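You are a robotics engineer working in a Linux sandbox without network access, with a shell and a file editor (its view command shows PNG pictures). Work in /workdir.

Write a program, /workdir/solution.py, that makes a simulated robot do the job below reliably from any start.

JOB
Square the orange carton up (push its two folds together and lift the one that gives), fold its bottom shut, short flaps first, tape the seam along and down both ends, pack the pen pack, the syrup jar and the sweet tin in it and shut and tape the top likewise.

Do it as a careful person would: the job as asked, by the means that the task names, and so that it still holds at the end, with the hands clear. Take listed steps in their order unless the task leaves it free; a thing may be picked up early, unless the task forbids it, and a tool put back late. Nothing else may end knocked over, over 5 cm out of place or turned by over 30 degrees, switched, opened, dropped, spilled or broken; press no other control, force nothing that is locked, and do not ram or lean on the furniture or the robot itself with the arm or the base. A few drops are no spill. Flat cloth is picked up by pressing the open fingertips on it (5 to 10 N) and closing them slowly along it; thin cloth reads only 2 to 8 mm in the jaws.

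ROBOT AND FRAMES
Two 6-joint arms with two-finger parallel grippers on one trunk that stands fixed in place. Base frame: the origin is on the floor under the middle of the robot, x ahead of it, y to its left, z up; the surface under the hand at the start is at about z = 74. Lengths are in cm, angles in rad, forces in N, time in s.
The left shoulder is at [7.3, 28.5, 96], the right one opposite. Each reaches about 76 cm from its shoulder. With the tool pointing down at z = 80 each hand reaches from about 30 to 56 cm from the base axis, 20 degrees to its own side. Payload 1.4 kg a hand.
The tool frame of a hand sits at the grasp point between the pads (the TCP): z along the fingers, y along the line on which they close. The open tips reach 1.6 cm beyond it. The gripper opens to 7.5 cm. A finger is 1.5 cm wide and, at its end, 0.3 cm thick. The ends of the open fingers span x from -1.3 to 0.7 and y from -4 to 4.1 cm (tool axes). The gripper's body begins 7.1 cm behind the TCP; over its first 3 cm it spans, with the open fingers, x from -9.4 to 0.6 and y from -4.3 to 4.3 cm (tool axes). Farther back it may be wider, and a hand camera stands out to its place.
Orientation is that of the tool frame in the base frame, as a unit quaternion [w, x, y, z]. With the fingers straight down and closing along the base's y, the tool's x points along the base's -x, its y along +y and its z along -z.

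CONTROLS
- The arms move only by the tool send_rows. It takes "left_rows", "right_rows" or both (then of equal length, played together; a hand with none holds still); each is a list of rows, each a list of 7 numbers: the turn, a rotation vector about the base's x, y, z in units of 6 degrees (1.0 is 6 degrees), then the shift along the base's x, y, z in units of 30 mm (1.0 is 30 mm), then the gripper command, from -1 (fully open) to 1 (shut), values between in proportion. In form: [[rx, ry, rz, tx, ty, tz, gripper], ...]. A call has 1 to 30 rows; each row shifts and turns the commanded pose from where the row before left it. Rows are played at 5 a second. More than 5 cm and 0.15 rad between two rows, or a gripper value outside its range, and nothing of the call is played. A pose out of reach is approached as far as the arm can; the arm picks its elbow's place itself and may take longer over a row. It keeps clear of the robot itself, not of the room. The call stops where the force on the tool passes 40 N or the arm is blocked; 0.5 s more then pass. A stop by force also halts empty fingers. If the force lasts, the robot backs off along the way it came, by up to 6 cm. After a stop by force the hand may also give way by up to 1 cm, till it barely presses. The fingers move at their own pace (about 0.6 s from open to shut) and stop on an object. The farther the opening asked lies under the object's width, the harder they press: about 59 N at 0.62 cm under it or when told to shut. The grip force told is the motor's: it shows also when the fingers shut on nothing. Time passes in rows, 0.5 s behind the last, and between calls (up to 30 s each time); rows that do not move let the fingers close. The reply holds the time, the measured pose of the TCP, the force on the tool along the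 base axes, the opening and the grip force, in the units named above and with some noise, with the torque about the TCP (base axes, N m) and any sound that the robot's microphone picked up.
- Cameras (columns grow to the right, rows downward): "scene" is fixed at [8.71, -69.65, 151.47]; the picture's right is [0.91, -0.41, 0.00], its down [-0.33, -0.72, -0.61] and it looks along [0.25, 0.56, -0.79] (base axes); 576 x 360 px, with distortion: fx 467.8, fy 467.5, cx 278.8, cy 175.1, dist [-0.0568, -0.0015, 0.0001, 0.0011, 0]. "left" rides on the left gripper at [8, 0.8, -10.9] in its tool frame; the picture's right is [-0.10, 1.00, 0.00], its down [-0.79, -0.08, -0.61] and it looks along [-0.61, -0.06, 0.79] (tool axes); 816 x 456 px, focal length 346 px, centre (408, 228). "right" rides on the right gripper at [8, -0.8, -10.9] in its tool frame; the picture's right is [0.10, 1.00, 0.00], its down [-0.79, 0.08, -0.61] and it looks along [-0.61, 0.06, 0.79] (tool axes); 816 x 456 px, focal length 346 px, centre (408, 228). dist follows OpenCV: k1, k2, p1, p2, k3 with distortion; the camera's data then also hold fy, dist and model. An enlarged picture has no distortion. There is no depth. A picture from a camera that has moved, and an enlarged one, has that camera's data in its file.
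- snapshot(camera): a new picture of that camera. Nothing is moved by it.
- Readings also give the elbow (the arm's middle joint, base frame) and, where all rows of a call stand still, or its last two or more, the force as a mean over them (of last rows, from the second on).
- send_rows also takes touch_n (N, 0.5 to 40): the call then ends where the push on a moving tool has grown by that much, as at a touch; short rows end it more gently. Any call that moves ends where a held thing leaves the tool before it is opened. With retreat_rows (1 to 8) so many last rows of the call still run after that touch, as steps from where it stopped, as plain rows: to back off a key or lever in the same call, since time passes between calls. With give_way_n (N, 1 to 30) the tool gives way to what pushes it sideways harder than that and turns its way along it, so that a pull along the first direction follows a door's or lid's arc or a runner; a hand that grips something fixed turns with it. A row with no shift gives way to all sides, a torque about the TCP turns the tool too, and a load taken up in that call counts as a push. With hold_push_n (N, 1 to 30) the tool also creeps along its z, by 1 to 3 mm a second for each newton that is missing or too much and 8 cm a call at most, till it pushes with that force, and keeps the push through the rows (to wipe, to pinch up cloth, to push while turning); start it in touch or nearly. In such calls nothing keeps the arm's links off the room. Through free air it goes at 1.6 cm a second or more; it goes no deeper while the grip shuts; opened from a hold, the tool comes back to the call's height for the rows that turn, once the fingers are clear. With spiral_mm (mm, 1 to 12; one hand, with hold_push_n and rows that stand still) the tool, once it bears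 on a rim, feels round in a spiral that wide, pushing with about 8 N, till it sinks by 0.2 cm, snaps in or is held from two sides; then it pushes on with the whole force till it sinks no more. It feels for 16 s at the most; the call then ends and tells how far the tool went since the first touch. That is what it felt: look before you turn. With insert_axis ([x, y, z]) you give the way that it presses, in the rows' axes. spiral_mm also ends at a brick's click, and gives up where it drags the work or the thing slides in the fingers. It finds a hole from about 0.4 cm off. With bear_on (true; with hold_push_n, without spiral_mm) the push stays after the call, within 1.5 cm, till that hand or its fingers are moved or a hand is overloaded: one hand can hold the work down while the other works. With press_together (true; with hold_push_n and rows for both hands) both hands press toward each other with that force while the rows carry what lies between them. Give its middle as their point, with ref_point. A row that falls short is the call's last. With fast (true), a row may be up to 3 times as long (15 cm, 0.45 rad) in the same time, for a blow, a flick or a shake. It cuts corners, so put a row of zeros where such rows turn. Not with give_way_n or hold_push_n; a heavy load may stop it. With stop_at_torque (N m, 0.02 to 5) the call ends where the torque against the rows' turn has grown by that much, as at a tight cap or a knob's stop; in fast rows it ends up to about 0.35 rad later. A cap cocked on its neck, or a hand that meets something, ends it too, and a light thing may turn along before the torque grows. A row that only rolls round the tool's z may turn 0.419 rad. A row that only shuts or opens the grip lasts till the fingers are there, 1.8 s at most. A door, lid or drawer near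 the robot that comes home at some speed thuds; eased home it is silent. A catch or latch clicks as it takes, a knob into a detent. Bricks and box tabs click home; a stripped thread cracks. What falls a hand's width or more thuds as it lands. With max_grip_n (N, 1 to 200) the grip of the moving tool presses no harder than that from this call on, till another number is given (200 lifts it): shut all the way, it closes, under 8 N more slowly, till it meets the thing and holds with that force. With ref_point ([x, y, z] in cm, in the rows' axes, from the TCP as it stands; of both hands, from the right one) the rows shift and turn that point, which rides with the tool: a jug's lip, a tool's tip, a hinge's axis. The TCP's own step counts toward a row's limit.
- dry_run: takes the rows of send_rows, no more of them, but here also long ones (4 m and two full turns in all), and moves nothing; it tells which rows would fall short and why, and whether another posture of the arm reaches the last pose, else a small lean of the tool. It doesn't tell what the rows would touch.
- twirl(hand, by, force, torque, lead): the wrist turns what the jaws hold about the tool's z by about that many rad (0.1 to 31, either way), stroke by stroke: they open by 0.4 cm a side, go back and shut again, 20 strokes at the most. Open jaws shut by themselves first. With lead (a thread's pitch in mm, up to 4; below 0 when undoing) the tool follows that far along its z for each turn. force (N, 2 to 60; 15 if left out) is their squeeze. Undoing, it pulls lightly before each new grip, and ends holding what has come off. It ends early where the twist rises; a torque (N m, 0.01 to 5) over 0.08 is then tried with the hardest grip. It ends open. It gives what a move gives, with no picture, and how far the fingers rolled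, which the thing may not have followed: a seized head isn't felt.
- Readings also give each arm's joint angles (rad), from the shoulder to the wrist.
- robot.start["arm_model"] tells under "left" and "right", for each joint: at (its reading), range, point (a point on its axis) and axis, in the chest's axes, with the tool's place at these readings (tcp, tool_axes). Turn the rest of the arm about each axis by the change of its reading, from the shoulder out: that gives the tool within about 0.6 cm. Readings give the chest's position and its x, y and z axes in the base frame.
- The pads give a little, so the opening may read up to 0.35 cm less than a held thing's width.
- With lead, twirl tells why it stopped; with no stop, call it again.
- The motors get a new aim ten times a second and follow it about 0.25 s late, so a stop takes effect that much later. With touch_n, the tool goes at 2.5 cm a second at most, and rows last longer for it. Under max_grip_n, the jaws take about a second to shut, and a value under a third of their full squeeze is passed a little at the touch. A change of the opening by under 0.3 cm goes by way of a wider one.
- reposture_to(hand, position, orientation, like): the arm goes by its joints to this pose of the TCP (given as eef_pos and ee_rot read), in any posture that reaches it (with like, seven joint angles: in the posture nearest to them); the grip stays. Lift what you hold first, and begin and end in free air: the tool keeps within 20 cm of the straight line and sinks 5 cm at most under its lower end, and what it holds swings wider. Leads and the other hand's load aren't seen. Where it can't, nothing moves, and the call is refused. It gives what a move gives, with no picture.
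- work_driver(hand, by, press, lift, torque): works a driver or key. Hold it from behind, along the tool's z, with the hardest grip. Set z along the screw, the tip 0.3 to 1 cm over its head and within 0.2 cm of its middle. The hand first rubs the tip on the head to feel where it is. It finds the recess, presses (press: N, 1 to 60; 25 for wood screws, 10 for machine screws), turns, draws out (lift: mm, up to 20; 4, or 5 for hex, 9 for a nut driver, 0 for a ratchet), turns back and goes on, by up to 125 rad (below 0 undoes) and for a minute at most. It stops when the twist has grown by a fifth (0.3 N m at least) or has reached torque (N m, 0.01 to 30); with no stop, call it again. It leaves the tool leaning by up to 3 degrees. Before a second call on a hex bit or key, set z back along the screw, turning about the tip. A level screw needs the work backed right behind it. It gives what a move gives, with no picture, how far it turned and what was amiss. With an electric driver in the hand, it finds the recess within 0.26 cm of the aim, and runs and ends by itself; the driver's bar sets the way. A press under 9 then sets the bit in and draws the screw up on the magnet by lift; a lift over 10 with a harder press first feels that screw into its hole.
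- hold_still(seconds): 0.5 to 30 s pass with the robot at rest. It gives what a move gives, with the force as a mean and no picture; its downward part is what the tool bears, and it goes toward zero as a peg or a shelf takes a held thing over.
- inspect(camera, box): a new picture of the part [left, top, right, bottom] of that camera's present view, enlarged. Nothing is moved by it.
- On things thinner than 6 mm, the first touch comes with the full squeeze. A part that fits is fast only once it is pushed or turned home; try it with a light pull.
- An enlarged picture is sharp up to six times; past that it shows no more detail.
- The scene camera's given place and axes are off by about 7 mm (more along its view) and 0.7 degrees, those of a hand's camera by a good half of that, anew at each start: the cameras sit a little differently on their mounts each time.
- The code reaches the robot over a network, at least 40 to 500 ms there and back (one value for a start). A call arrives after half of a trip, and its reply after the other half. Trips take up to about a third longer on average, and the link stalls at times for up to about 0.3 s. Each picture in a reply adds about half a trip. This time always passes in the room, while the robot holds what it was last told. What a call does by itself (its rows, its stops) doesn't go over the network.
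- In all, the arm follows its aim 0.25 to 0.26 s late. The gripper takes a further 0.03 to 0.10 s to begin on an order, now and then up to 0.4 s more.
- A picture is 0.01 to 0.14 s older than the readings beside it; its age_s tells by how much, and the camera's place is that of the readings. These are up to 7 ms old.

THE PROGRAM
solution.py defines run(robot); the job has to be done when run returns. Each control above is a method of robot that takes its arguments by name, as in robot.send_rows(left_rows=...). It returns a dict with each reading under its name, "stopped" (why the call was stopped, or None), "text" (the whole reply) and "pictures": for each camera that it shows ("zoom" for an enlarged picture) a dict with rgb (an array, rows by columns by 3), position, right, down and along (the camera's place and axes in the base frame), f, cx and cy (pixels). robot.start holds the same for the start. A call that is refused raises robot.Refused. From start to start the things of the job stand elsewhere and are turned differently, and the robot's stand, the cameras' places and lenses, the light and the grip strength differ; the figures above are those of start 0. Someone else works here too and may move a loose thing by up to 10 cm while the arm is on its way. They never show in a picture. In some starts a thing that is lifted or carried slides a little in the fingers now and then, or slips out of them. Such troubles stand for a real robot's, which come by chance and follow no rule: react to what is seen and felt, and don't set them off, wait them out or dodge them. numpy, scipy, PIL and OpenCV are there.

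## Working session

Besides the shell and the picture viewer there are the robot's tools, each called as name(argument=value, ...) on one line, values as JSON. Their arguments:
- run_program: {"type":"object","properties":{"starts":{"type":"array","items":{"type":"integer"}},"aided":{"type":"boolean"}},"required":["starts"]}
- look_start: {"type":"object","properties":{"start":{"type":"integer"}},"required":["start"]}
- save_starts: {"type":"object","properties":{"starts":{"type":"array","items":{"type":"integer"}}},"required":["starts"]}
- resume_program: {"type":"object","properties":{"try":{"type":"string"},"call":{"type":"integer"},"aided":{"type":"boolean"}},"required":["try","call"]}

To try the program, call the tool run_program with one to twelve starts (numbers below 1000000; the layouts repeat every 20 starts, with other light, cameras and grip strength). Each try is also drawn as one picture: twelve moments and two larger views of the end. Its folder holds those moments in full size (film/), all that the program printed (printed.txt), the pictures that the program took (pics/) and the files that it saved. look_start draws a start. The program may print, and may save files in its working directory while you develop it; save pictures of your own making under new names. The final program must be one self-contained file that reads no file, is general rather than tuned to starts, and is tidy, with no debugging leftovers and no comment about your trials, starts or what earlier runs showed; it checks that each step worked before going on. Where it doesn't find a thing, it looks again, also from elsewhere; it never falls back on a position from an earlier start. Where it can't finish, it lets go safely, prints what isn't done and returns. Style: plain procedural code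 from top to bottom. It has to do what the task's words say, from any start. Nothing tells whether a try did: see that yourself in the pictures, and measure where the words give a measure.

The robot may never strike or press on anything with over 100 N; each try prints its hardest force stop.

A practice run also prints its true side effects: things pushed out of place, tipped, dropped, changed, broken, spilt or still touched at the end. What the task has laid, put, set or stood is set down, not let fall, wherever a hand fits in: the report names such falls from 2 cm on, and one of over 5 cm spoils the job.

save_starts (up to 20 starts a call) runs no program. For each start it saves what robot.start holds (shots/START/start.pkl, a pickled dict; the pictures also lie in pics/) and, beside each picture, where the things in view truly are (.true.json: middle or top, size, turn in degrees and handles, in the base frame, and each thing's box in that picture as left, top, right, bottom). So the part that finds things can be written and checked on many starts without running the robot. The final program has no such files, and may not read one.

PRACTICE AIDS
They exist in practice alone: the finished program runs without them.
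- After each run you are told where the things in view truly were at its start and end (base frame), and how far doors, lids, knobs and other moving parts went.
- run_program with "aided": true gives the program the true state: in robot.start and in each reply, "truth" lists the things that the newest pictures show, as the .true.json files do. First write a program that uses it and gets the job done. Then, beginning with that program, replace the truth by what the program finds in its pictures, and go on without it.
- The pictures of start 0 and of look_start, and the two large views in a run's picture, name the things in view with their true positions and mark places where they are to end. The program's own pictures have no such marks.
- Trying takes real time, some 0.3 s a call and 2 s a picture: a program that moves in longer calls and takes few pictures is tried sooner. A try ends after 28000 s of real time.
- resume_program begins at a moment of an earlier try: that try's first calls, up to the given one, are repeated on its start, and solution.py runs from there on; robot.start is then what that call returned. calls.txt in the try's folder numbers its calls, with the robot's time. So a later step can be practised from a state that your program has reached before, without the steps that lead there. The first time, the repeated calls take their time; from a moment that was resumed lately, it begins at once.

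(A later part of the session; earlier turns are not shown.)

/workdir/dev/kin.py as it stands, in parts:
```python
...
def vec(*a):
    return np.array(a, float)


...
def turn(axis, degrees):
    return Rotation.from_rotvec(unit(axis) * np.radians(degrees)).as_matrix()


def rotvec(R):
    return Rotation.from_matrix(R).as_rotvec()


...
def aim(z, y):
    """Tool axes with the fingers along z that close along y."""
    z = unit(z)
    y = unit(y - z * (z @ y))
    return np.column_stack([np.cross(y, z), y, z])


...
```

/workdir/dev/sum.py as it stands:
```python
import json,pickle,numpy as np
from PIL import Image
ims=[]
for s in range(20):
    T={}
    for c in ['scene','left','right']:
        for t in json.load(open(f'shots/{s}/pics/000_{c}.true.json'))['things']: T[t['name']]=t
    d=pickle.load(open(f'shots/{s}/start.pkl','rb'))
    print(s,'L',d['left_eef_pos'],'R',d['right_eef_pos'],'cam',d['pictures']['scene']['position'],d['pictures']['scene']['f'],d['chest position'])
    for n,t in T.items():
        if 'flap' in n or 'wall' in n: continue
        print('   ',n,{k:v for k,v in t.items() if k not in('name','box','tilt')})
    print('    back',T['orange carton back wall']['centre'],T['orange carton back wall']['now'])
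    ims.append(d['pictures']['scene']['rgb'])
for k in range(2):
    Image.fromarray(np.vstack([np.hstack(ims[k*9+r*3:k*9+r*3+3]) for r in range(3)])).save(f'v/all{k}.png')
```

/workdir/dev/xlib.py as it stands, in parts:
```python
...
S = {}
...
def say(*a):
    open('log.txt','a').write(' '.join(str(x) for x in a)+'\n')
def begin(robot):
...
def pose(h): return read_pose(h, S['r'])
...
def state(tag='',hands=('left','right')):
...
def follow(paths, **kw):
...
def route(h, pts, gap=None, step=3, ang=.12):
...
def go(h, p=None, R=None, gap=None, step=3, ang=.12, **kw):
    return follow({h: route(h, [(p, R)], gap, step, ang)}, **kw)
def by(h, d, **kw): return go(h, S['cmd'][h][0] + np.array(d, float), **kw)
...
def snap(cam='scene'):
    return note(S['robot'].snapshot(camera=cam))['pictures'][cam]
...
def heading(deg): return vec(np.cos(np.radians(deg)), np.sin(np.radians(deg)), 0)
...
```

```bash
cd /workdir && ls runs runs/016_start3 && cat shots/3/*true.json 2>/dev/null | head -c 200; ls shots/3 shots/3/pics; python3 dev/sum.py
```

```text
runs:
002_start1
003_start5
004_start5
005_start18
006_start18
007_start18
008_start18
009_start18
010_start18
011_start18
012_start4
013_start18
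014_start18
015_start18
016_start3

runs/016_start3:
calls.txt
film
film.png
log.pkl
log.txt
pics
printed.txt
solution.py
shots/3:
pics
start.pkl

shots/3/pics:
000_left.json
000_left.png
000_left.true.json
000_right.json
000_right.png
000_right.true.json
000_scene.json
000_scene.png
000_scene.true.json
0 L [27.1, 1.78, 95.16] R [31.15, -24.17, 98.75] cam [  8.71 -69.65 151.47] 467.8 [-0.0, -0.0, 95.99]
    orange carton {'centre': [31.5, -17.5, 74.2], 'size': [21.0, 11.1, 0.4], 'yaw': -90.0, 'foot_top_z': [74.0, 74.3]}
    pen pack {'centre': [38.4, 0.1, 75.1], 'size': [13.0, 4.5, 2.2], 'yaw': -3.0, 'foot_top_z': [74.0, 76.2]}
    orange carton inside {'top': [26.5, -17.5, 81.8], 'size': [19.8, 13.8], 'yaw': -90.0}
    syrup jar {'centre': [19.3, 6.8, 75.9], 'size': [4.8, 4.8, 3.8], 'yaw': 12.0, 'foot_top_z': [74.0, 77.8]}
    sweet tin {'centre': [32.1, 18.5, 75.4], 'size': [5.2, 5.2, 2.8], 'yaw': 17.0, 'foot_top_z': [74.0, 76.8]}
    back [31.5, -32.5, 75.1] 178.0
1 L [34.76, 49.84, 95.14] R [33.68, -20.13, 95.14] cam [-10.75 -96.54 158.95] 467.8 [0.02, 0.01, 96.02]
    pen pack {'centre': [53.8, 8.3, 75.1], 'size': [13.0, 4.5, 2.2], 'yaw': -105.0, 'foot_top_z': [74.0, 76.2]}
    orange carton inside {'top': [35.7, -14.3, 81.8], 'size': [19.8, 13.8], 'yaw': -101.0}
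    syrup jar {'centre': [54.1, 28.2, 75.9], 'size': [4.8, 4.8, 3.8], 'yaw': 59.0, 'foot_top_z': [74.0, 77.8]}
    sweet tin {'centre': [42.8, 4.9, 75.4], 'size': [5.2, 5.2, 2.8], 'yaw': -177.0, 'foot_top_z': [74.0, 76.8]}
    red tape gun {'centre': [47.3, -56.0, 76.9], 'size': [30.7, 12.5, 5.8], 'yaw': 23.0, 'foot_top_z': [74.0, 79.8], 'handles': [[39.3, -61.2, 76.9]]}
    back [37.8, -30.0, 75.1] 178.0
2 L [26.83, 45.22, 101.31] R [34.02, -19.44, 95.15] cam [-30.17 -88.23 153.28] 467.8 [0.01, 0.0, 95.99]
    orange carton {'centre': [39.9, -13.6, 74.2], 'size': [21.0, 11.1, 0.4], 'yaw': -76.0, 'foot_top_z': [74.0, 74.3]}
    pen pack {'centre': [55.5, 26.1, 75.1], 'size': [13.0, 4.5, 2.2], 'yaw': -68.0, 'foot_top_z': [74.0, 76.2]}
    orange carton inside {'top': [35.1, -14.8, 81.8], 'size': [19.8, 13.8], 'yaw': -76.0}
    syrup jar {'centre': [37.2, 24.3, 75.9], 'size': [4.8, 4.8, 3.8], 'yaw': -122.0, 'foot_top_z': [74.0, 77.8]}
    sweet tin {'centre': [40.6, 6.5, 75.4], 'size': [5.2, 5.2, 2.8], 'yaw': -42.0, 'foot_top_z': [74.0, 76.8]}
    leaflet {'centre': [67.7, -10.5, 87.3], 'size': [42.0, 19.3, 26.5], 'yaw': -81.0, 'foot_top_z': [74.0, 100.5]}
    red tape gun {'centre': [44.6, -57.3, 76.9], 'size': [30.7, 12.5, 5.8], 'yaw': 28.0, 'foot_top_z': [74.0, 79.8], 'handles': [[37.2, -63.3, 76.9]]}
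    back [43.5, -28.1, 75.1] 178.0
3 L [31.35, 11.17, 95.2] R [34.9, -17.96, 95.2] cam [ -1.   -65.57 191.57] 467.8 [0.01, -0.01, 96.0]
    orange carton {'centre': [36.3, -14.2, 74.2], 'size': [21.0, 11.1, 0.4], 'yaw': -74.0, 'foot_top_z': [74.0, 74.3]}
    pen pack {'centre': [55.1, 28.9, 75.1], 'size': [13.0, 4.5, 2.2], 'yaw': -26.0, 'foot_top_z': [74.0, 76.2]}
    orange carton inside {'top': [31.6, -15.6, 81.8], 'size': [19.8, 13.8], 'yaw': -74.0}
    syrup jar {'centre': [38.4, 11.5, 75.9], 'size': [4.8, 4.8, 3.8], 'yaw': 105.0, 'foot_top_z': [74.0, 77.8]}
    sweet tin {'centre': [37.2, 2.0, 75.4], 'size': [5.2, 5.2, 2.8], 'yaw': 91.0, 'foot_top_z': [74.0, 76.8]}
    red tape gun {'centre': [42.0, -46.2, 76.9], 'size': [30.7, 12.5, 5.8], 'yaw': 2.0, 'foot_top_z': [74.0, 79.8], 'handles': [[32.7, -48.3, 76.9]]}
    leaflet {'centre': [67.8, -12.1, 87.3], 'size': [42.0, 19.3, 26.5], 'yaw': -94.0, 'foot_top_z': [74.0, 100.5]}
    back [40.6, -28.6, 75.1] 178.0
4 L [29.6, 15.5, 100.37] R [26.07, -8.3, 100.73] cam [ 27.75 -57.73 152.85] 463.7 [0.0, 0.01, 95.99]
    orange carton {'centre': [39.0, -9.3, 74.2], 'size': [21.0, 11.1, 0.4], 'yaw': -95.0, 'foot_top_z': [74.0, 74.3]}
    pen pack {'centre': [37.7, 11.9, 75.1], 'size': [13.0, 4.5, 2.2], 'yaw': -137.0, 'foot_top_z': [74.0, 76.2]}
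    orange carton inside {'top': [34.1, -8.8, 81.8], 'size': [19.8, 13.8], 'yaw': -95.0}
    syrup jar {'centre': [63.6, 18.1, 75.9], 'size': [4.8, 4.8, 3.8], 'yaw': -62.0, 'foot_top_z': [74.0, 77.8]}
    sweet tin {'centre': [55.0, 23.4, 75.4], 'size': [5.2, 5.2, 2.8], 'yaw': 67.0, 'foot_top_z': [74.0, 76.8]}
    back [37.8, -24.2, 75.1] 178.0
5 L [31.65, 10.45, 95.18] R [34.38, -19.56, 95.18] cam [  3.7  -88.79 168.03] 467.8 [0.0, 0.0, 96.0]
    orange carton {'centre': [48.9, -13.7, 74.2], 'size': [21.0, 11.1, 0.4], 'yaw': -81.0, 'foot_top_z': [74.0, 74.3]}
    pen pack {'centre': [61.1, 6.4, 75.1], 'size': [13.0, 4.5, 2.2], 'yaw': -178.0, 'foot_top_z': [74.0, 76.2]}
    orange carton inside {'top': [44.0, -14.5, 81.8], 'size': [19.8, 13.8], 'yaw': -81.0}
    syrup jar {'centre': [50.7, 20.3, 75.9], 'size': [4.8, 4.8, 3.8], 'yaw': 130.0, 'foot_top_z': [74.0, 77.8]}
    sweet tin {'centre': [47.5, 2.7, 75.4], 'size': [5.2, 5.2, 2.8], 'yaw': -25.0, 'foot_top_z': [74.0, 76.8]}
    red tape gun {'centre': [47.9, -56.4, 76.9], 'size': [30.7, 12.5, 5.8], 'yaw': -21.0, 'foot_top_z': [74.0, 79.8], 'handles': [[38.5, -54.7, 76.9]]}
    back [51.3, -28.5, 75.1] 178.0
6 L [37.56, 44.77, 95.13] R [32.05, -22.91, 97.59] cam [  -6.47 -103.98  163.11] 467.8 [0.0, -0.01, 95.98]
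    pen pack {'centre': [59.3, 13.6, 75.1], 'size': [13.0, 4.5, 2.2], 'yaw': -83.0, 'foot_top_z': [74.0, 76.2]}
    orange carton inside {'top': [37.9, -21.3, 81.8], 'size': [19.8, 13.8], 'yaw': -102.0}
    syrup jar {'centre': [34.2, 9.0, 75.9], 'size': [4.8, 4.8, 3.8], 'yaw': 12.0, 'foot_top_z': [74.0, 77.8]}
    sweet tin {'centre': [57.2, -6.3, 75.4], 'size': [5.2, 5.2, 2.8], 'yaw': -74.0, 'foot_top_z': [74.0, 76.8]}
    back [39.5, -37.0, 75.1] 178.0
7 L [30.77, 37.56, 94.94] R [27.36, -28.43, 95.16] cam [  5.57   4.56 179.2 ] 467.8 [0.01, -0.01, 95.99]
    orange carton {'centre': [28.5, -22.1, 74.2], 'size': [21.0, 11.1, 0.4], 'yaw': -70.0, 'foot_top_z': [74.0, 74.3]}
    pen pack {'centre': [39.1, -0.4, 75.1], 'size': [13.0, 4.5, 2.2], 'yaw': -37.0, 'foot_top_z': [74.0, 76.2]}
    orange carton inside {'top': [23.8, -23.8, 81.8], 'size': [19.8, 13.8], 'yaw': -70.0}
    syrup jar {'centre': [26.9, 6.9, 75.9], 'size': [4.8, 4.8, 3.8], 'yaw': 147.0, 'foot_top_z': [74.0, 77.8]}
    sweet tin {'centre': [53.7, 8.9, 75.4], 'size': [5.2, 5.2, 2.8], 'yaw': 131.0, 'foot_top_z': [74.0, 76.8]}
    leaflet {'centre': [63.9, -21.9, 87.3], 'size': [42.0, 19.3, 26.5], 'yaw': -97.0, 'foot_top_z': [74.0, 100.5]}
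    back [33.6, -36.2, 75.1] 178.0
8 L [36.25, 47.11, 95.2] R [32.91, -21.71, 95.23] cam [ -0.95 -76.27 140.5 ] 467.8 [0.0, -0.0, 96.01]
    pen pack {'centre': [54.5, 5.7, 75.1], 'size': [13.0, 4.5, 2.2], 'yaw': 153.0, 'foot_top_z': [74.0, 76.2]}
    orange carton inside {'top': [29.1, -15.0, 81.8], 'size': [19.8, 13.8], 'yaw': -88.0}
    syrup jar {'centre': [36.6, 4.8, 75.9], 'size': [4.8, 4.8, 3.8], 'yaw': -26.0, 'foot_top_z': [74.0, 77.8]}
    sweet tin {'centre': [33.8, 13.0, 75.4], 'size': [5.2, 5.2, 2.8], 'yaw': 158.0, 'foot_top_z': [74.0, 76.8]}
    leaflet {'centre': [69.0, -25.8, 87.3], 'size': [42.0, 19.3, 26.5], 'yaw': -81.0, 'foot_top_z': [74.0, 100.5]}
    back [34.5, -29.9, 75.1] 178.0
9 L [32.77, 52.29, 95.22] R [31.11, -11.88, 97.36] cam [ 20.85 -65.26 146.26] 467.8 [-0.01, -0.02, 95.99]
    pen pack {'centre': [53.3, 9.0, 75.1], 'size': [13.0, 4.5, 2.2], 'yaw': -11.0, 'foot_top_z': [74.0, 76.2]}
    orange carton inside {'top': [41.5, -11.3, 81.8], 'size': [19.8, 13.8], 'yaw': -78.0}
    syrup jar {'centre': [43.1, 26.4, 75.9], 'size': [4.8, 4.8, 3.8], 'yaw': 117.0, 'foot_top_z': [74.0, 77.8]}
    sweet tin {'centre': [44.4, 18.4, 75.4], 'size': [5.2, 5.2, 2.8], 'yaw': 14.0, 'foot_top_z': [74.0, 76.8]}
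    back [49.4, -25.0, 75.1] 178.0
10 L [27.05, 4.11, 95.21] R [30.67, -24.4, 102.87] cam [ 12.58 -80.97 141.25] 467.8 [0.01, -0.01, 96.0]
    orange carton {'centre': [35.7, -21.4, 74.2], 'size': [21.0, 11.1, 0.4], 'yaw': -109.0, 'foot_top_z': [74.0, 74.3]}
    pen pack {'centre': [51.5, 17.4, 75.1], 'size': [13.0, 4.5, 2.2], 'yaw': 95.0, 'foot_top_z': [74.0, 76.2]}
    orange carton inside {'top': [31.0, -19.8, 81.8], 'size': [19.8, 13.8], 'yaw': -109.0}
    syrup jar {'centre': [51.6, -2.0, 75.9], 'size': [4.8, 4.8, 3.8], 'yaw': 129.0, 'foot_top_z': [74.0, 77.8]}
    sweet tin {'centre': [29.8, 8.3, 75.4], 'size': [5.2, 5.2, 2.8], 'yaw': 45.0, 'foot_top_z': [74.0, 76.8]}
    back [30.8, -35.6, 75.1] 178.0
11 L [35.4, 48.94, 95.18] R [28.59, -17.29, 101.56] cam [ 19.46 -75.03 138.09] 459.7 [-0.01, 0.01, 96.02]
    pen pack {'centre': [34.4, 14.6, 75.1], 'size': [13.0, 4.5, 2.2], 'yaw': -39.0, 'foot_top_z': [74.0, 76.2]}
    orange carton inside {'top': [38.2, -14.5, 81.8], 'size': [19.8, 13.8], 'yaw': -72.0}
    syrup jar {'centre': [37.4, 3.3, 75.9], 'size': [4.8, 4.8, 3.8], 'yaw': -159.0, 'foot_top_z': [74.0, 77.8]}
    sweet tin {'centre': [56.1, 9.8, 75.4], 'size': [5.2, 5.2, 2.8], 'yaw': -67.0, 'foot_top_z': [74.0, 76.8]}
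    back [47.5, -27.2, 75.1] 178.0
12 L [29.11, 41.68, 95.22] R [36.35, -24.06, 95.28] cam [ -9.05  62.05 197.14] 467.8 [-0.0, -0.0, 96.0]
    orange carton {'centre': [38.5, -15.9, 74.2], 'size': [21.0, 11.1, 0.4], 'yaw': -87.0, 'foot_top_z': [74.0, 74.3]}
    pen pack {'centre': [54.8, 3.8, 75.1], 'size': [13.0, 4.5, 2.2], 'yaw': 80.0, 'foot_top_z': [74.0, 76.2]}
    orange carton inside {'top': [33.5, -16.2, 81.8], 'size': [19.8, 13.8], 'yaw': -87.0}
    syrup jar {'centre': [29.9, 9.2, 75.9], 'size': [4.8, 4.8, 3.8], 'yaw': 95.0, 'foot_top_z': [74.0, 77.8]}
    sweet tin {'centre': [37.8, 4.5, 75.4], 'size': [5.2, 5.2, 2.8], 'yaw': 136.0, 'foot_top_z': [74.0, 76.8]}
    leaflet {'centre': [70.6, -27.7, 87.3], 'size': [42.0, 19.3, 26.5], 'yaw': -91.0, 'foot_top_z': [74.0, 100.5]}
    red tape gun {'centre': [50.9, -60.9, 76.9], 'size': [30.7, 12.5, 5.8], 'yaw': 3.0, 'foot_top_z': [74.0, 79.8], 'handles': [[41.6, -63.1, 76.9]]}
    back [39.2, -30.9, 75.1] 178.0
13 L [27.34, 1.44, 97.96] R [29.34, -26.33, 101.2] cam [ -3.57 -80.81 138.07] 467.8 [0.0, -0.0, 96.0]
    orange carton {'centre': [31.0, -22.0, 74.2], 'size': [21.0, 11.1, 0.4], 'yaw': -111.0, 'foot_top_z': [74.0, 74.3]}
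    pen pack {'centre': [38.6, 19.8, 75.1], 'size': [13.0, 4.5, 2.2], 'yaw': 7.0, 'foot_top_z': [74.0, 76.2]}
    orange carton inside {'top': [26.4, -20.3, 81.8], 'size': [19.8, 13.8], 'yaw': -111.0}
    syrup jar {'centre': [20.5, 9.9, 75.9], 'size': [4.8, 4.8, 3.8], 'yaw': -8.0, 'foot_top_z': [74.0, 77.8]}
    sweet tin {'centre': [32.1, 3.2, 75.4], 'size': [5.2, 5.2, 2.8], 'yaw': -7.0, 'foot_top_z': [74.0, 76.8]}
    back [25.6, -36.0, 75.1] 178.0
14 L [25.96, 7.7, 101.49] R [30.05, -25.5, 102.86] cam [  0.7  -68.84 145.03] 467.8 [-0.01, 0.01, 96.01]
    orange carton {'centre': [36.0, -16.6, 74.2], 'size': [21.0, 11.1, 0.4], 'yaw': -67.0, 'foot_top_z': [74.0, 74.3]}
    pen pack {'centre': [28.6, 19.0, 75.1], 'size': [13.0, 4.5, 2.2], 'yaw': -68.0, 'foot_top_z': [74.0, 76.2]}
    orange carton inside {'top': [31.4, -18.5, 81.8], 'size': [19.8, 13.8], 'yaw': -67.0}
    syrup jar {'centre': [30.8, 4.4, 75.9], 'size': [4.8, 4.8, 3.8], 'yaw': -83.0, 'foot_top_z': [74.0, 77.8]}
    sweet tin {'centre': [38.6, 5.8, 75.4], 'size': [5.2, 5.2, 2.8], 'yaw': -115.0, 'foot_top_z': [74.0, 76.8]}
    red tape gun {'centre': [35.8, -58.5, 76.9], 'size': [30.7, 12.5, 5.8], 'yaw': 19.0, 'foot_top_z': [74.0, 79.8], 'handles': [[27.5, -63.2, 76.9]]}
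    leaflet {'centre': [66.8, -19.1, 87.3], 'size': [42.0, 19.3, 26.5], 'yaw': -88.0, 'foot_top_z': [74.0, 100.5]}
    back [41.7, -30.5, 75.1] 178.0
15 L [31.67, 34.83, 94.87] R [30.83, -38.97, 98.19] cam [ -6.85 -80.37 141.15] 467.8 [0.0, -0.01, 95.99]
    orange carton {'centre': [34.2, -29.6, 74.2], 'size': [21.0, 11.1, 0.4], 'yaw': -64.0, 'foot_top_z': [74.0, 74.3]}
    pen pack {'centre': [51.6, -5.0, 75.1], 'size': [13.0, 4.5, 2.2], 'yaw': -53.0, 'foot_top_z': [74.0, 76.2]}
    orange carton inside {'top': [29.7, -31.8, 81.8], 'size': [19.8, 13.8], 'yaw': -64.0}
    syrup jar {'centre': [41.9, 6.8, 75.9], 'size': [4.8, 4.8, 3.8], 'yaw': -102.0, 'foot_top_z': [74.0, 77.8]}
    sweet tin {'centre': [31.1, -4.8, 75.4], 'size': [5.2, 5.2, 2.8], 'yaw': 78.0, 'foot_top_z': [74.0, 76.8]}
    red tape gun {'centre': [36.5, -69.1, 76.9], 'size': [30.7, 12.5, 5.8], 'yaw': 18.0, 'foot_top_z': [74.0, 79.8], 'handles': [[28.1, -73.6, 76.9]]}
    leaflet {'centre': [70.1, -37.3, 87.3], 'size': [42.0, 19.3, 26.5], 'yaw': -98.0, 'foot_top_z': [74.0, 100.5]}
    back [40.7, -43.2, 75.1] 178.0
16 L [35.09, 17.61, 95.2] R [30.4, -13.73, 97.44] cam [ 21.49 -64.57 163.99] 467.8 [-0.0, 0.0, 95.97]
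    orange carton {'centre': [34.5, -9.1, 74.2], 'size': [21.0, 11.1, 0.4], 'yaw': -68.0, 'foot_top_z': [74.0, 74.3]}
    pen pack {'centre': [52.4, 9.2, 75.1], 'size': [13.0, 4.5, 2.2], 'yaw': -21.0, 'foot_top_z': [74.0, 76.2]}
    orange carton inside {'top': [29.9, -10.9, 81.8], 'size': [19.8, 13.8], 'yaw': -68.0}
    syrup jar {'centre': [50.7, 30.1, 75.9], 'size': [4.8, 4.8, 3.8], 'yaw': -62.0, 'foot_top_z': [74.0, 77.8]}
    sweet tin {'centre': [35.9, 9.6, 75.4], 'size': [5.2, 5.2, 2.8], 'yaw': -127.0, 'foot_top_z': [74.0, 76.8]}
    red tape gun {'centre': [42.1, -50.2, 76.9], 'size': [30.7, 12.5, 5.8], 'yaw': -15.0, 'foot_top_z': [74.0, 79.8], 'handles': [[32.7, -49.5, 76.9]]}
    back [40.0, -23.0, 75.1] 178.0
17 L [27.36, 0.65, 95.25] R [33.96, -24.73, 95.16] cam [ 24.02 -86.29 140.3 ] 467.8 [0.01, 0.0, 96.0]
    orange carton {'centre': [36.5, -22.5, 74.2], 'size': [21.0, 11.1, 0.4], 'yaw': -90.0, 'foot_top_z': [74.0, 74.3]}
    pen pack {'centre': [48.7, 11.1, 75.1], 'size': [13.0, 4.5, 2.2], 'yaw': 77.0, 'foot_top_z': [74.0, 76.2]}
    orange carton inside {'top': [31.5, -22.5, 81.8], 'size': [19.8, 13.8], 'yaw': -90.0}
    syrup jar {'centre': [56.3, -2.2, 75.9], 'size': [4.8, 4.8, 3.8], 'yaw': 154.0, 'foot_top_z': [74.0, 77.8]}
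    sweet tin {'centre': [34.4, 14.1, 75.4], 'size': [5.2, 5.2, 2.8], 'yaw': 78.0, 'foot_top_z': [74.0, 76.8]}
    back [36.5, -37.5, 75.1] 178.0
18 L [24.39, 48.43, 99.7] R [31.54, -10.78, 95.19] cam [ 26.59 -58.43 159.9 ] 467.8 [-0.01, 0.01, 96.0]
    orange carton {'centre': [33.8, -3.1, 74.2], 'size': [21.0, 11.1, 0.4], 'yaw': -76.0, 'foot_top_z': [74.0, 74.3]}
    pen pack {'centre': [52.5, 2.1, 75.1], 'size': [13.0, 4.5, 2.2], 'yaw': -57.0, 'foot_top_z': [74.0, 76.2]}
    orange carton inside {'top': [29.0, -4.3, 81.8], 'size': [19.8, 13.8], 'yaw': -76.0}
    syrup jar {'centre': [55.7, 31.8, 75.9], 'size': [4.8, 4.8, 3.8], 'yaw': -92.0, 'foot_top_z': [74.0, 77.8]}
    sweet tin {'centre': [44.6, 18.7, 75.4], 'size': [5.2, 5.2, 2.8], 'yaw': 117.0, 'foot_top_z': [74.0, 76.8]}
    back [37.5, -17.7, 75.1] 178.0
19 L [31.12, 36.97, 94.94] R [32.36, -36.19, 95.19] cam [ -3.54 -72.11 160.53] 449.0 [-0.02, 0.0, 96.01]
    pen pack {'centre': [52.9, 9.7, 75.1], 'size': [13.0, 4.5, 2.2], 'yaw': 44.0, 'foot_top_z': [74.0, 76.2]}
    orange carton inside {'top': [28.9, -26.3, 81.8], 'size': [19.8, 13.8], 'yaw': -70.0}
    syrup jar {'centre': [43.1, -7.9, 75.9], 'size': [4.8, 4.8, 3.8], 'yaw': -151.0, 'foot_top_z': [74.0, 77.8]}
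    sweet tin {'centre': [33.7, 2.4, 75.4], 'size': [5.2, 5.2, 2.8], 'yaw': -41.0, 'foot_top_z': [74.0, 76.8]}
    red tape gun {'centre': [40.1, -66.9, 76.9], 'size': [30.7, 12.5, 5.8], 'yaw': 15.0, 'foot_top_z': [74.0, 79.8], 'handles': [[31.5, -71.0, 76.9]]}
    leaflet {'centre': [71.0, -39.1, 87.3], 'size': [42.0, 19.3, 26.5], 'yaw': -83.0, 'foot_top_z': [74.0, 100.5]}
    back [38.6, -38.7, 75.1] 178.0
```

View /workdir/shots/3/pics/000_scene.png

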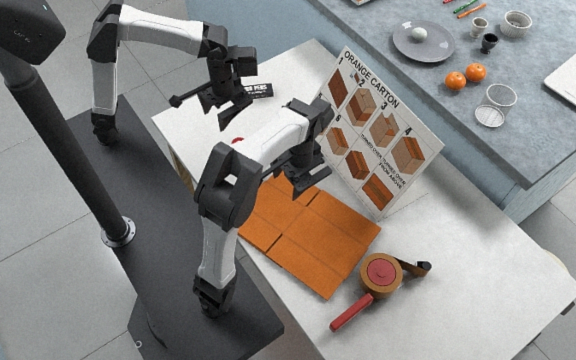

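```bash
cd /workdir && sed -n '/^def run/,$p' runs/014_start18/solution.py; cat runs/014_start18/log.txt; sed -n '/^def run/,$p' runs/015_start18/solution.py;  cat runs/015_start18/log.txt; python3 -c "
import json
for t in json.load(open('shots/3/pics/000_scene.true.json')): print(t)" | head -30; ls v
```

```text
def run(robot):
    begin(robot)
    for aL,aR in((50,50),):
        T=S['truth'];c=T['orange carton'];u=heading(c['yaw']);C=np.array(c['centre']);C[2]=74
        yaw=c['yaw']+90;v=heading(yaw)
        lf=C-u*10.5;rf=C+u*25.5
        RL=turn(v,-aL)@down(yaw);RR=turn(v,aR)@down(yaw)
        tl=lambda p,F=0:bearing('left',p-RL[:,2]*1.6,RL,u*F*.6-Z*F*.4-Z*min(F,2),p)
        tr=lambda p,F=0:bearing('right',p-RR[:,2]*1.6,RR,-u*F,p)
        def both(a,b,F=0,step=1):
            return follow({'left':route('left',[tl(a,F)],gap=0,step=step,ang=step*.04),'right':route('right',[tr(b,F)],gap=0,step=step,ang=step*.04)})
        both(lf-u*1+Z*5,rf+u*1.5+Z*5,step=3)
        both(lf-u*1-Z*.3,rf+u*1.5-Z*.3);state('down');z0=tip('right')[2];say(tip('left'),tip('right'))
        z=z0-74+.6
        for d in(1.3,1,.6):
            both(lf-u*1-Z*.2,rf+u*d+Z*z);say(tip('right')[2]-z0);z+=(z0+.52-tip('right')[2])*.8
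        for F,dz in((0,0),(3,0),(6,0),(6,1),(9,1),(12,1),(15,1),(18,1),(21,1),(24,1),(27,1),(30,1)):
            r=both(lf-u*1-Z*.2,rf-u*.5+Z*(z+dz),F,step=.5);state(f'{aL} {aR} F{F} {tip("right")[2]-z0:.2f}')
            if F==3: robot.inspect(camera='right',box=[340,140,476,216]);robot.inspect(camera='left',box=[340,140,476,216]);S['n']+=2
            if T['right wall']['now']>4 or r['stopped']:break
        snap('right');snap('left')
2 down L(30.7 9.4 75.5) F(0.8 -5.3 -4.8)  R(40.6 -30.5 75.1) F(0.2 0.7 -0.8)  rw=2 C(33.8 -3.1 74.2)-76,0
[31.   8.2 74.5] [ 40.3 -29.3  74. ]
0.3702868166742661
0.6323268797654436
0.5257202617562484
6 50 50 F0 0.43 L(30.7 9.3 75.5) F(0.8 -4.4 -4.2)  R(40.1 -28.9 75.5) F(0.2 1.0 -0.4)  rw=2 C(33.7 -2.8 74.2)-76,0
7 50 50 F3 0.90 L(30.8 9.3 75.4) F(0.9 -5.5 -7.2)  R(39.9 -28.1 76.0) F(-0.5 1.6 -0.2)  rw=2 C(33.5 -2.0 74.2)-76,0
10 50 50 F6 0.92 L(30.8 9.3 75.4) F(1.5 -7.3 -8.3)  R(39.8 -28.0 76.0) F(-1.0 4.4 0.1)  rw=2 C(33.5 -2.0 74.2)-76,0
11 50 50 F6 1.59 L(30.8 9.3 75.4) F(1.5 -7.3 -8.3)  R(39.8 -28.0 76.6) F(-0.7 3.8 0.7)  rw=2 C(33.5 -2.0 74.4)-76,1
12 50 50 F9 1.88 L(30.8 9.3 75.4) F(1.9 -8.9 -9.4)  R(39.8 -27.9 76.9) F(-1.6 6.9 0.5)  rw=2 C(33.5 -2.0 74.5)-76,2
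13 50 50 F12 1.97 L(30.8 9.3 75.4) F(2.6 -10.9 -10.5)  R(39.7 -27.8 77.0) F(-2.0 9.8 0.6)  rw=2 C(33.5 -2.0 74.5)-76,2
14 50 50 F15 2.28 L(30.8 9.3 75.4) F(2.9 -12.4 -11.6)  R(39.6 -27.7 77.3) F(-2.6 13.0 0.0)  rw=2 C(33.5 -2.0 74.6)-76,2
15 50 50 F18 2.35 L(30.8 9.3 75.4) F(3.5 -14.3 -12.6)  R(39.6 -27.6 77.4) F(-3.3 15.9 0.0)  rw=8 C(33.4 -2.0 74.2)-76,0
def run(robot):
    begin(robot)
    aL=aR=50
    T=S['truth'];c=T['orange carton'];u=heading(c['yaw']);C=np.array(c['centre']);C[2]=74
    yaw=c['yaw']+90;v=heading(yaw)
    RL=turn(v,-aL)@down(yaw);RR=turn(v,aR)@down(yaw)
    pl=tip('left');P=C+u*10.5+Z*.33
    def arc(a,r): return P+r*(u*np.cos(np.radians(a))+Z*np.sin(np.radians(a)))
    def both(a,r,F,step=.7):
        p=arc(a,r);d=unit(pl-p)
        follow({'left':route('left',[bearing('left',*at(pl,RL),u*F*.6-Z*F*.4-Z*3,pl)],step=step),'right':route('right',[bearing('right',*at(p,RR),d*F,p)],step=step)});state(f'a{a}')
    for a,F in((12,14),(20,12),(30,10),(45,8),(60,7),(75,6),(90,6)): both(a,15,F)
    snap('right')
    for a in(90,80,70,55,35): both(a,15,0)
    both(60,11,0);both(90,11,0);both(110,11,0);both(125,11,0);snap()
    both(100,11,0);both(80,11,0);both(50,11,0)
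19 a12 L(30.8 9.4 75.4) F(2.3 -10.3 -10.6)  R(39.3 -27.3 78.5) F(-2.4 13.2 -1.1)  rw=12 C(33.4 -1.9 74.2)-77,0
20 a20 L(30.8 9.4 75.5) F(1.7 -8.8 -9.7)  R(39.3 -27.0 80.1) F(-2.4 11.3 -0.9)  rw=15 C(33.4 -1.8 74.4)-77,1
21 a30 L(30.8 9.4 75.5) F(1.7 -8.1 -9.0)  R(39.0 -26.0 82.5) F(-1.5 9.0 -0.8)  rw=28 C(33.4 -1.8 74.2)-77,0
22 a45 L(30.8 9.4 75.5) F(1.5 -7.2 -8.2)  R(38.5 -23.4 86.0) F(-1.2 6.7 -2.0)  rw=45 C(33.4 -1.8 74.2)-76,0
23 a60 L(30.8 9.4 75.5) F(1.4 -6.7 -7.9)  R(37.7 -20.1 88.4) F(-0.6 4.2 -2.3)  rw=62 C(33.4 -1.9 74.2)-76,0
24 a75 L(30.8 9.4 75.5) F(1.3 -6.1 -7.5)  R(36.9 -16.8 89.9) F(-0.5 3.6 -2.7)  rw=76 C(33.4 -1.9 74.2)-76,0
25 a90 L(30.8 9.4 75.5) F(1.2 -6.1 -7.4)  R(36.0 -12.8 90.5) F(-0.2 2.9 -3.4)  rw=92 C(33.4 -1.9 74.3)-76,1
27 a90 L(30.7 9.4 75.5) F(0.5 -2.9 -5.3)  R(36.1 -13.2 90.5) F(0.5 0.1 -0.7)  rw=91 C(33.4 -1.9 74.3)-76,1
28 a80 L(30.7 9.4 75.5) F(0.5 -2.9 -5.3)  R(36.9 -15.9 90.2) F(0.0 0.2 0.2)  rw=80 C(33.5 -1.9 74.2)-76,0
29 a70 L(30.7 9.4 75.5) F(0.5 -2.9 -5.3)  R(37.5 -18.3 89.5) F(0.0 -0.4 0.8)  rw=70 C(33.5 -1.9 74.2)-76,0
30 a55 L(30.7 9.4 75.5) F(0.5 -2.9 -5.3)  R(38.3 -21.6 87.7) F(-0.0 -0.1 0.4)  rw=55 C(33.5 -1.9 74.2)-76,0
31 a35 L(30.7 9.4 75.5) F(0.6 -2.9 -5.3)  R(39.3 -25.1 84.2) F(0.0 -0.4 -0.0)  rw=38 C(33.5 -1.9 74.2)-76,0
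32 a60 L(30.7 9.5 75.5) F(0.6 -3.5 -5.7)  R(37.9 -19.2 88.5) F(-1.0 9.6 -13.6)  rw=66 C(33.5 -1.8 74.2)-76,0
33 a90 L(30.7 9.5 75.5) F(0.7 -3.6 -5.7)  R(36.5 -13.6 87.2) F(-0.5 2.8 -3.7)  rw=90 C(33.5 -1.9 74.3)-76,0
34 a110 L(30.7 9.5 75.5) F(0.7 -3.6 -5.7)  R(35.6 -9.9 85.9) F(-0.2 1.7 -1.6)  rw=109 C(33.5 -1.9 74.3)-76,1
35 a125 L(30.8 9.6 75.5) F(0.9 -4.8 -6.6)  R(35.0 -8.3 85.0) F(-0.4 7.7 -5.4)  bt=-1 lt=6 rw=122 C(33.5 -2.4 74.5)-77,2
37 a100 L(30.8 9.6 75.5) F(0.9 -4.9 -6.6)  R(35.9 -11.5 86.2) F(0.2 0.3 0.1)  bt=-1 lt=1 rw=100 C(33.4 -1.8 74.4)-77,0
38 a80 L(30.8 9.6 75.5) F(0.9 -4.9 -6.6)  R(36.7 -15.1 86.2) F(0.1 -0.5 0.7)  bt=-1 lt=1 rw=82 C(33.5 -1.8 74.2)-76,0
39 a50 L(30.8 9.6 75.5) F(0.9 -5.1 -6.7)  R(38.0 -20.1 83.9) F(-0.0 -0.1 -0.1)  bt=-1 lt=1 rw=64 C(33.5 -1.8 74.2)-76,0
time_s
things
a.png
all0.png
all1.png
```

```bash
cd /workdir && ls runs/016_start3/pics/*.png; sed -n '/^def run/,$p' runs/016_start3/solution.py; python3 -c "
import json
for t in json.load(open('shots/3/pics/000_scene.true.json'))['things']: print(t)" | head -30; ./sheet 16 2 0 6 1.3
```

```text
runs/016_start3/pics/000_left.png
runs/016_start3/pics/000_right.png
runs/016_start3/pics/000_scene.png
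runs/016_start3/pics/003_right.png
runs/016_start3/pics/007_zoom.png
runs/016_start3/pics/010_zoom.png
runs/016_start3/pics/015_zoom.png
runs/016_start3/pics/016_zoom.png
def run(robot):
    begin(robot)
    T=S['truth'];g=T['red tape gun'];G=np.array(g['centre']);Rg=turn(Z,g['yaw'])
    nose=G+Rg@vec(13,-2,0)
    go('right',G+Rg@vec(2,0,14),down(g['yaw']));by('right',[0,0,0]);snap('right');state('a')
    go('right',nose+Rg@vec(6,0,12),down(g['yaw']));by('right',[0,0,0]);zoomh('right',nose,12);state('a')
    go('right',nose+Rg@vec(0,4,7),turn(Rg@X,-25)@down(g['yaw']-100));by('right',[0,0,0]);zoomh('right',nose,12);state('a')
    go('right',nose+Rg@vec(0,0,12),down(g['yaw']))
    go('right',nose+Rg@vec(0,-6,7),turn(Rg@X,35)@down(g['yaw']+80));by('right',[0,0,0]);zoomh('right',nose,12);state('a')
    zoom(G,25)
{'name': 'orange carton', 'centre': [36.3, -14.2, 74.2], 'size': [21.0, 11.1, 0.4], 'yaw': -74.0, 'tilt': 0, 'foot_top_z': [74.0, 74.3]}
{'name': 'pen pack', 'centre': [55.1, 28.9, 75.1], 'size': [13.0, 4.5, 2.2], 'yaw': -26.0, 'tilt': 0, 'foot_top_z': [74.0, 76.2], 'box': [245, 83, 274, 99]}
{'name': 'orange carton inside', 'top': [31.6, -15.6, 81.8], 'size': [19.8, 13.8], 'yaw': -74.0}
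{'name': 'syrup jar', 'centre': [38.4, 11.5, 75.9], 'size': [4.8, 4.8, 3.8], 'yaw': 105.0, 'tilt': 0, 'foot_top_z': [74.0, 77.8], 'box': [231, 137, 244, 144]}
{'name': 'sweet tin', 'centre': [37.2, 2.0, 75.4], 'size': [5.2, 5.2, 2.8], 'yaw': 91.0, 'tilt': 0, 'foot_top_z': [74.0, 76.8]}
{'name': 'orange carton left wall', 'centre': [35.5, -11.3, 74.8], 'moves': 'turns', 'axis': [-0.96, -0.28, 0.0], 'pivot': [37.6, -18.5, 74.9], 'now': 2.0, 'shut_open': [90.0, 0.0], 'box': [252, 181, 305, 233]}
{'name': 'orange carton left bottom flap', 'centre': [26.9, -13.9, 74.8], 'handles': [[24.7, -17.0, 74.9]], 'moves': 'turns', 'axis': [0.28, -0.96, 0.03], 'pivot': [30.5, -12.8, 74.8], 'now': 0.0, 'shut_open': [90.0, 0.0], 'box': [238, 212, 282, 252]}
{'name': 'orange carton front bottom flap', 'centre': [27.3, -16.9, 74.2], 'handles': [[23.5, -14.4, 74.2]], 'moves': 'turns', 'axis': [-0.28, 0.96, 0.0], 'pivot': [31.0, -15.8, 74.2], 'now': 0.0, 'shut_open': [90.0, 0.0], 'box': [237, 233, 282, 268]}
{'name': 'orange carton back wall', 'centre': [40.6, -28.6, 75.1], 'moves': 'turns', 'axis': [-0.96, -0.28, 0.0], 'pivot': [43.6, -38.7, 74.9], 'now': 178.0, 'shut_open': [90.0, 0.0], 'box': [282, 206, 368, 280]}
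{'name': 'orange carton left top flap', 'centre': [44.1, -8.8, 74.8], 'handles': [[47.0, -7.9, 74.8]], 'moves': 'turns', 'axis': [-0.28, 0.96, -0.03], 'pivot': [40.4, -9.9, 74.8], 'now': 0.0, 'shut_open': [90.0, 0.0], 'box': [266, 171, 320, 207]}
{'name': 'orange carton front top flap', 'centre': [45.3, -11.6, 74.2], 'handles': [[48.2, -10.7, 74.2]], 'moves': 'turns', 'axis': [0.28, -0.96, 0.0], 'pivot': [41.7, -12.6, 74.2], 'now': 0.0, 'shut_open': [90.0, 0.0], 'box': [306, 190, 321, 207]}
{'name': 'orange carton back bottom flap', 'centre': [31.6, -31.2, 75.1], 'handles': [[29.7, -35.3, 75.1]], 'moves': 'turns', 'axis': [0.28, -0.96, 0.0], 'pivot': [35.2, -30.2, 75.1], 'now': 0.0, 'shut_open': [90.0, 0.0], 'box': [266, 235, 344, 301]}
{'name': 'orange carton back top flap', 'centre': [49.6, -25.9, 75.1], 'handles': [[52.4, -25.1, 75.1]], 'moves': 'turns', 'axis': [-0.28, 0.96, 0.0], 'pivot': [45.9, -27.0, 75.1], 'now': 0.0, 'shut_open': [90.0, 0.0], 'box': [308, 190, 382, 247]}
{'name': 'red tape gun', 'centre': [42.0, -46.2, 76.9], 'size': [30.7, 12.5, 5.8], 'yaw': 2.0, 'tilt': 0, 'foot_top_z': [74.0, 79.8], 'handles': [[32.7, -48.3, 76.9]], 'box': [329, 253, 432, 333]}
{'name': 'leaflet', 'centre': [67.8, -12.1, 87.3], 'size': [42.0, 19.3, 26.5], 'yaw': -94.0, 'tilt': 0, 'foot_top_z': [74.0, 100.5], 'box': [310, 45, 445, 222]}
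/workdir/runs/016_start3 5
```

View /workdir/v/a.png

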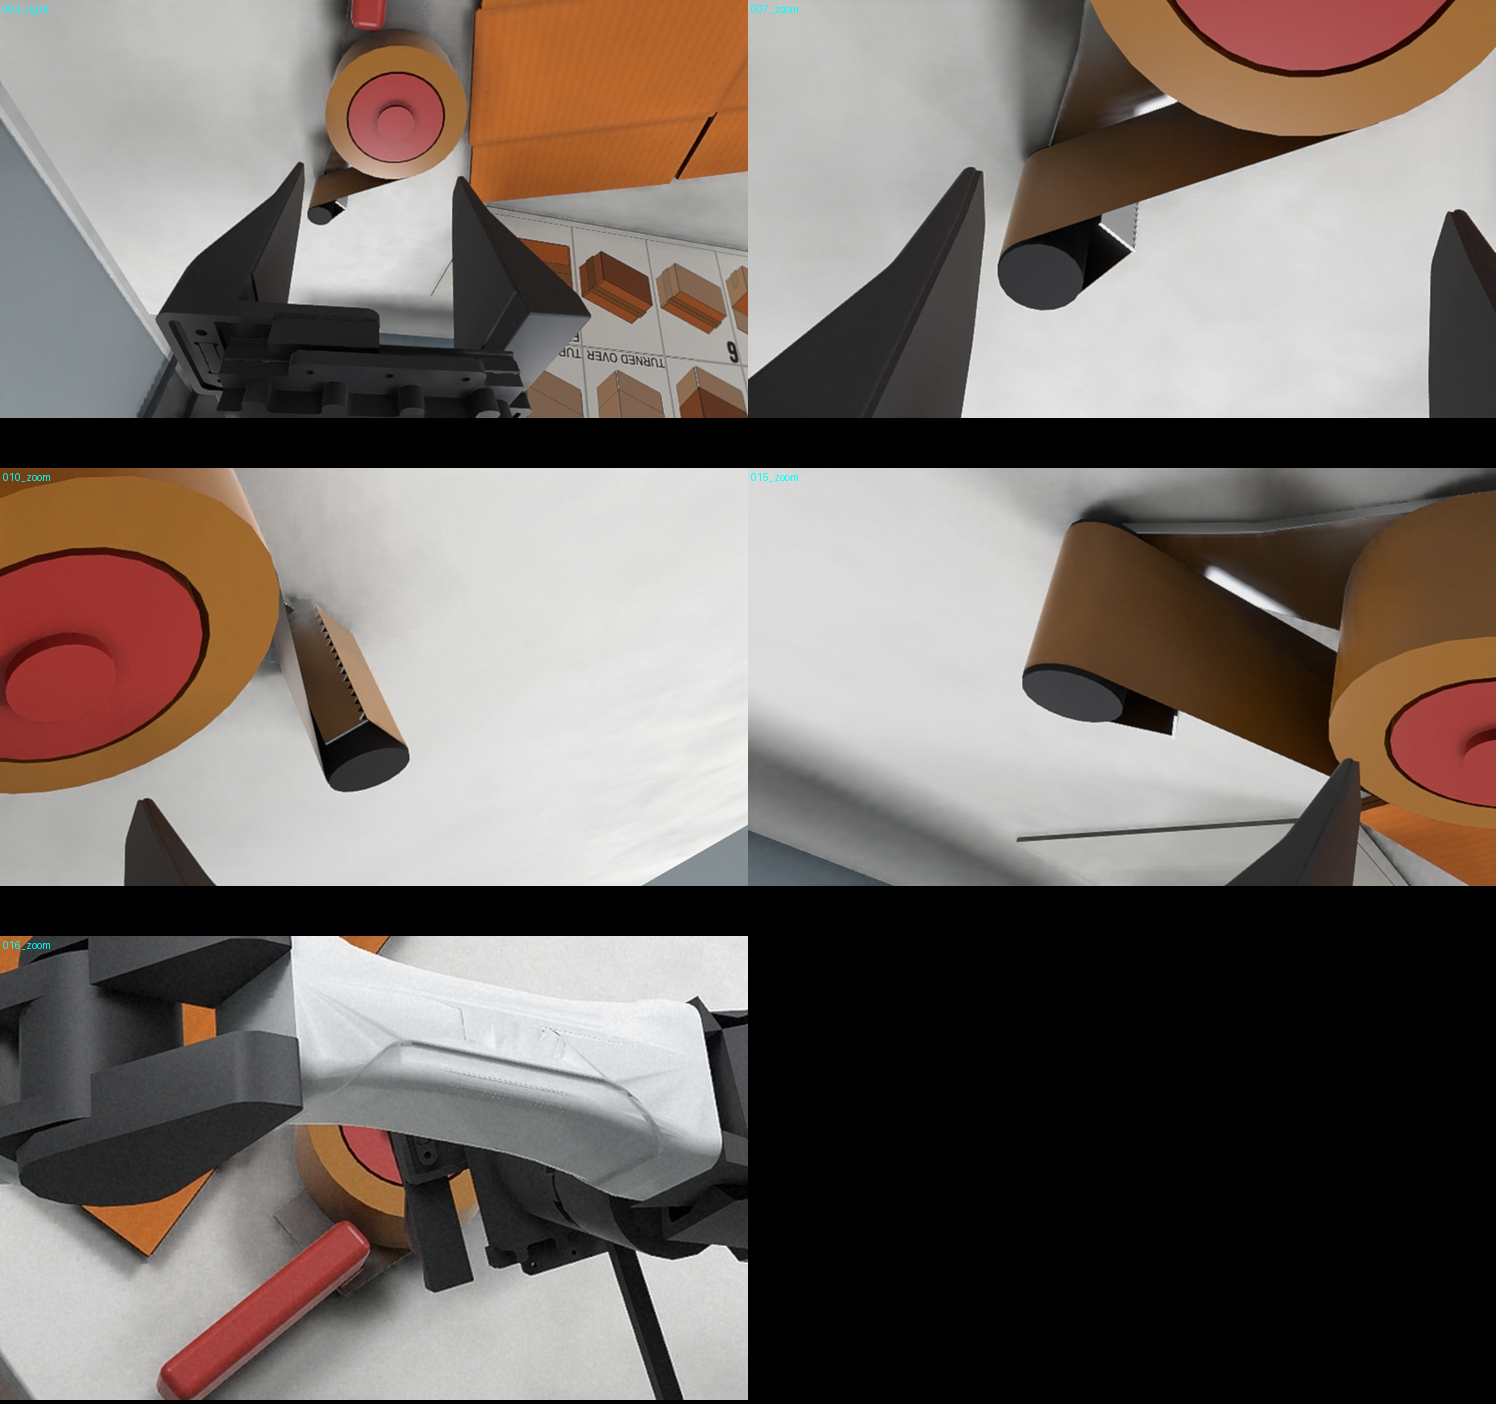

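```bash
cd /workdir && cat >> dev/xlib.py <<'E'
ROLLER=vec(14.15,-5,0)
def gun_axes(fwd,theta):
    f=heading(fwd);t=np.radians(theta)
    gx=-Z*np.cos(t)+f*np.sin(t);gy=-Z*np.sin(t)-f*np.cos(t)
    return np.column_stack([gx,gy,np.cross(gx,gy)])
def gun_tool(p,Rg,grip,beta):
    "tool pose that puts the roller's middle at p"
    return p+Rg@(grip-ROLLER),Rg@turn(Y,-beta)@aim(-Z,Y)
E
./mk <<'E'
def run(robot):
    begin(robot)
    T=S['truth'];g=T['red tape gun'];G=np.array(g['centre']);Rg=turn(Z,g['yaw'])
    grip=vec(-5.5,-2,0);beta=25
    p,R=gun_tool(G+Rg@ROLLER,Rg,grip,beta)
    follow({'right':route('right',[(p+Z*8,R)],gap=5),'left':route('left',[(vec(32,32,95),None)])})
    go('right',p,step=1.5);by('right',[0,0,0]);state('at',['right'])
    go('right',gap=0);state('shut',['right']);snap('right')
    by('right',[0,0,8],step=1);by('right',[0,0,0]);state('up',['right']);snap('right');say(T['red tape gun']);say(S['r']['right_ft_force'],S['r']['right_ft_torque'],np.degrees(rotvec(pose('right')[1]@S['cmd']['right'][1].T)))
    by('right',[0,0,8])
    go('right',*gun_tool(vec(47,-31,82),gun_axes(115,-50),grip,beta));by('right',[0,0,0]);state('use',['right']);snap('right');say(T['red tape gun']);snap()
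E
```

```text
(no output)
```

run_program(starts=[3], aided=true)

```text
start 3: the program ran to its end; ended at 17 s after 13 calls; force stops 0; side effects: kit gun is still touched; picture: runs/017_start3/film.png
truly, at the start (base frame, cm): orange carton middle [36.3, -14.2, 74.2], turned -74.0 degrees; pen pack middle [55.1, 28.9, 75.1], turned -26.0 degrees; orange carton inside top [31.6, -15.6, 81.8], turned -74.0 degrees; syrup jar middle [38.4, 11.5, 75.9], turned 105.0 degrees; sweet tin middle [37.2, 2.0, 75.4], turned 91.0 degrees; orange carton left wall middle [35.5, -11.3, 74.8], turned to 2.0 degrees (shut 90.0, open 0.0); orange carton left bottom flap middle [26.9, -13.9, 74.8], turned to 0.0 degrees (shut 90.0, open 0.0); orange carton front bottom flap middle [27.3, -16.9, 74.2], turned to 0.0 degrees (shut 90.0, open 0.0); orange carton back wall middle [40.6, -28.6, 75.1], turned to 178.0 degrees (shut 90.0, open 0.0); orange carton left top flap middle [44.1, -8.8, 74.8], turned to 0.0 degrees (shut 90.0, open 0.0); orange carton front top flap middle [45.3, -11.6, 74.2], turned to 0.0 degrees (shut 90.0, open 0.0); orange carton back bottom flap middle [31.6, -31.2, 75.1], turned to 0.0 degrees (shut 90.0, open 0.0); orange carton back top flap middle [49.6, -25.9, 75.1], turned to 0.0 degrees (shut 90.0, open 0.0); red tape gun middle [42.0, -46.2, 76.9], turned 2.0 degrees; leaflet middle [67.8, -12.1, 87.3], turned -94.0 degrees
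truly, at the end (base frame, cm): orange carton middle [36.3, -14.2, 74.2], turned -74.0 degrees; pen pack middle [55.1, 28.9, 75.1], turned -26.0 degrees; orange carton inside top [31.6, -15.6, 81.8], turned -74.0 degrees; syrup jar middle [38.4, 11.5, 75.9], turned 105.0 degrees; sweet tin middle [37.2, 2.0, 75.4], turned 91.0 degrees; red tape gun middle [42.2, -26.0, 91.9], turned -59.0 degrees; orange carton back wall middle [40.6, -28.6, 75.1], turned to 178.0 degrees (shut 90.0, open 0.0); orange carton left wall middle [35.5, -11.3, 74.8], turned to 2.0 degrees (shut 90.0, open 0.0); orange carton back bottom flap middle [31.6, -31.2, 75.1], turned to 0.0 degrees (shut 90.0, open 0.0); orange carton back top flap middle [49.6, -25.9, 75.1], turned to 0.0 degrees (shut 90.0, open 0.0); orange carton front bottom flap middle [27.3, -16.9, 74.2], turned to 0.0 degrees (shut 90.0, open 0.0); orange carton front top flap middle [45.3, -11.6, 74.2], turned to 0.0 degrees (shut 90.0, open 0.0); orange carton left bottom flap middle [26.9, -13.9, 74.8], turned to 0.0 degrees (shut 90.0, open 0.0); orange carton left top flap middle [44.1, -8.8, 74.8], turned to 0.0 degrees (shut 90.0, open 0.0); leaflet middle [67.8, -12.1, 87.3], turned -94.0 degrees
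truly, parts that move: orange carton left wall turns from 90 (shut) to 0 (open) degrees: 2 at the start, 2 to 2 on the way, 2 at the end; orange carton left bottom flap turns from 90 (shut) to 0 (open) degrees: 0 at the start, 0 to 0 on the way, 0 at the end; orange carton front bottom flap turns from 90 (shut) to 0 (open) degrees: 0 at the start, 0 to 0 on the way, 0 at the end; orange carton back wall turns from 90 (shut) to 0 (open) degrees: 178 at the start, 178 to 178 on the way, 178 at the end; orange carton left top flap turns from 90 (shut) to 0 (open) degrees: 0 at the start, 0 to 0 on the way, 0 at the end; orange carton front top flap turns from 90 (shut) to 0 (open) degrees: 0 at the start, 0 to 0 on the way, 0 at the end; orange carton back bottom flap turns from 90 (shut) to 0 (open) degrees: 0 at the start, 0 to 0 on the way, 0 at the end; orange carton back top flap turns from 90 (shut) to 0 (open) degrees: 0 at the start, 0 to 0 on the way, 0 at the end
```

```bash
cd /workdir && ./lg; ./sheet - 2 0 6 1.2
```

```text
3 at R(36.6 -48.6 77.2) F(0.8 -0.1 -2.1) g4.99  C(36.3 -14.2 74.2)-74,0
4 shut R(36.6 -48.4 77.1) F(0.3 -0.4 -1.6) g2.18  C(36.3 -14.2 74.2)-74,0
7 up R(34.8 -47.7 83.3) F(0.8 0.6 6.8) g2.18 rw=2 C(36.3 -14.2 74.2)-74,0
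{'name': 'red tape gun', 'centre': [40.1, -46.3, 82.4], 'size': [30.7, 12.5, 5.8], 'yaw': 3.0, 'tilt': 5, 'foot_top_z': [78.1, 86.8], 'handles': [[30.9, -48.5, 83.2]]}
[-1.0, -0.2, -4.2] [-0.05, 0.35, 0.0] [ 1.3  4.5 -0.3]
WARN room right -0.22 [ 0.3 -0.1  2.9 -1.   1.8  2.3]
WARN room right -0.22 [ 0.3 -0.1  2.9 -1.   1.8  2.3]
11 use R(39.6 -21.7 92.7) F(87.3 21.3 -23.8) g2.18 rw=2 C(36.3 -14.2 74.2)-74,0
{'name': 'red tape gun', 'centre': [42.2, -26.0, 91.9], 'size': [30.7, 12.5, 5.8], 'yaw': -59.0, 'tilt': 82, 'foot_top_z': [77.6, 106.3], 'handles': [[37.6, -18.7, 96.0]]}
13 17.1 s snapshot
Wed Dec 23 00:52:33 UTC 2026
/workdir/runs/017_start3 4
```

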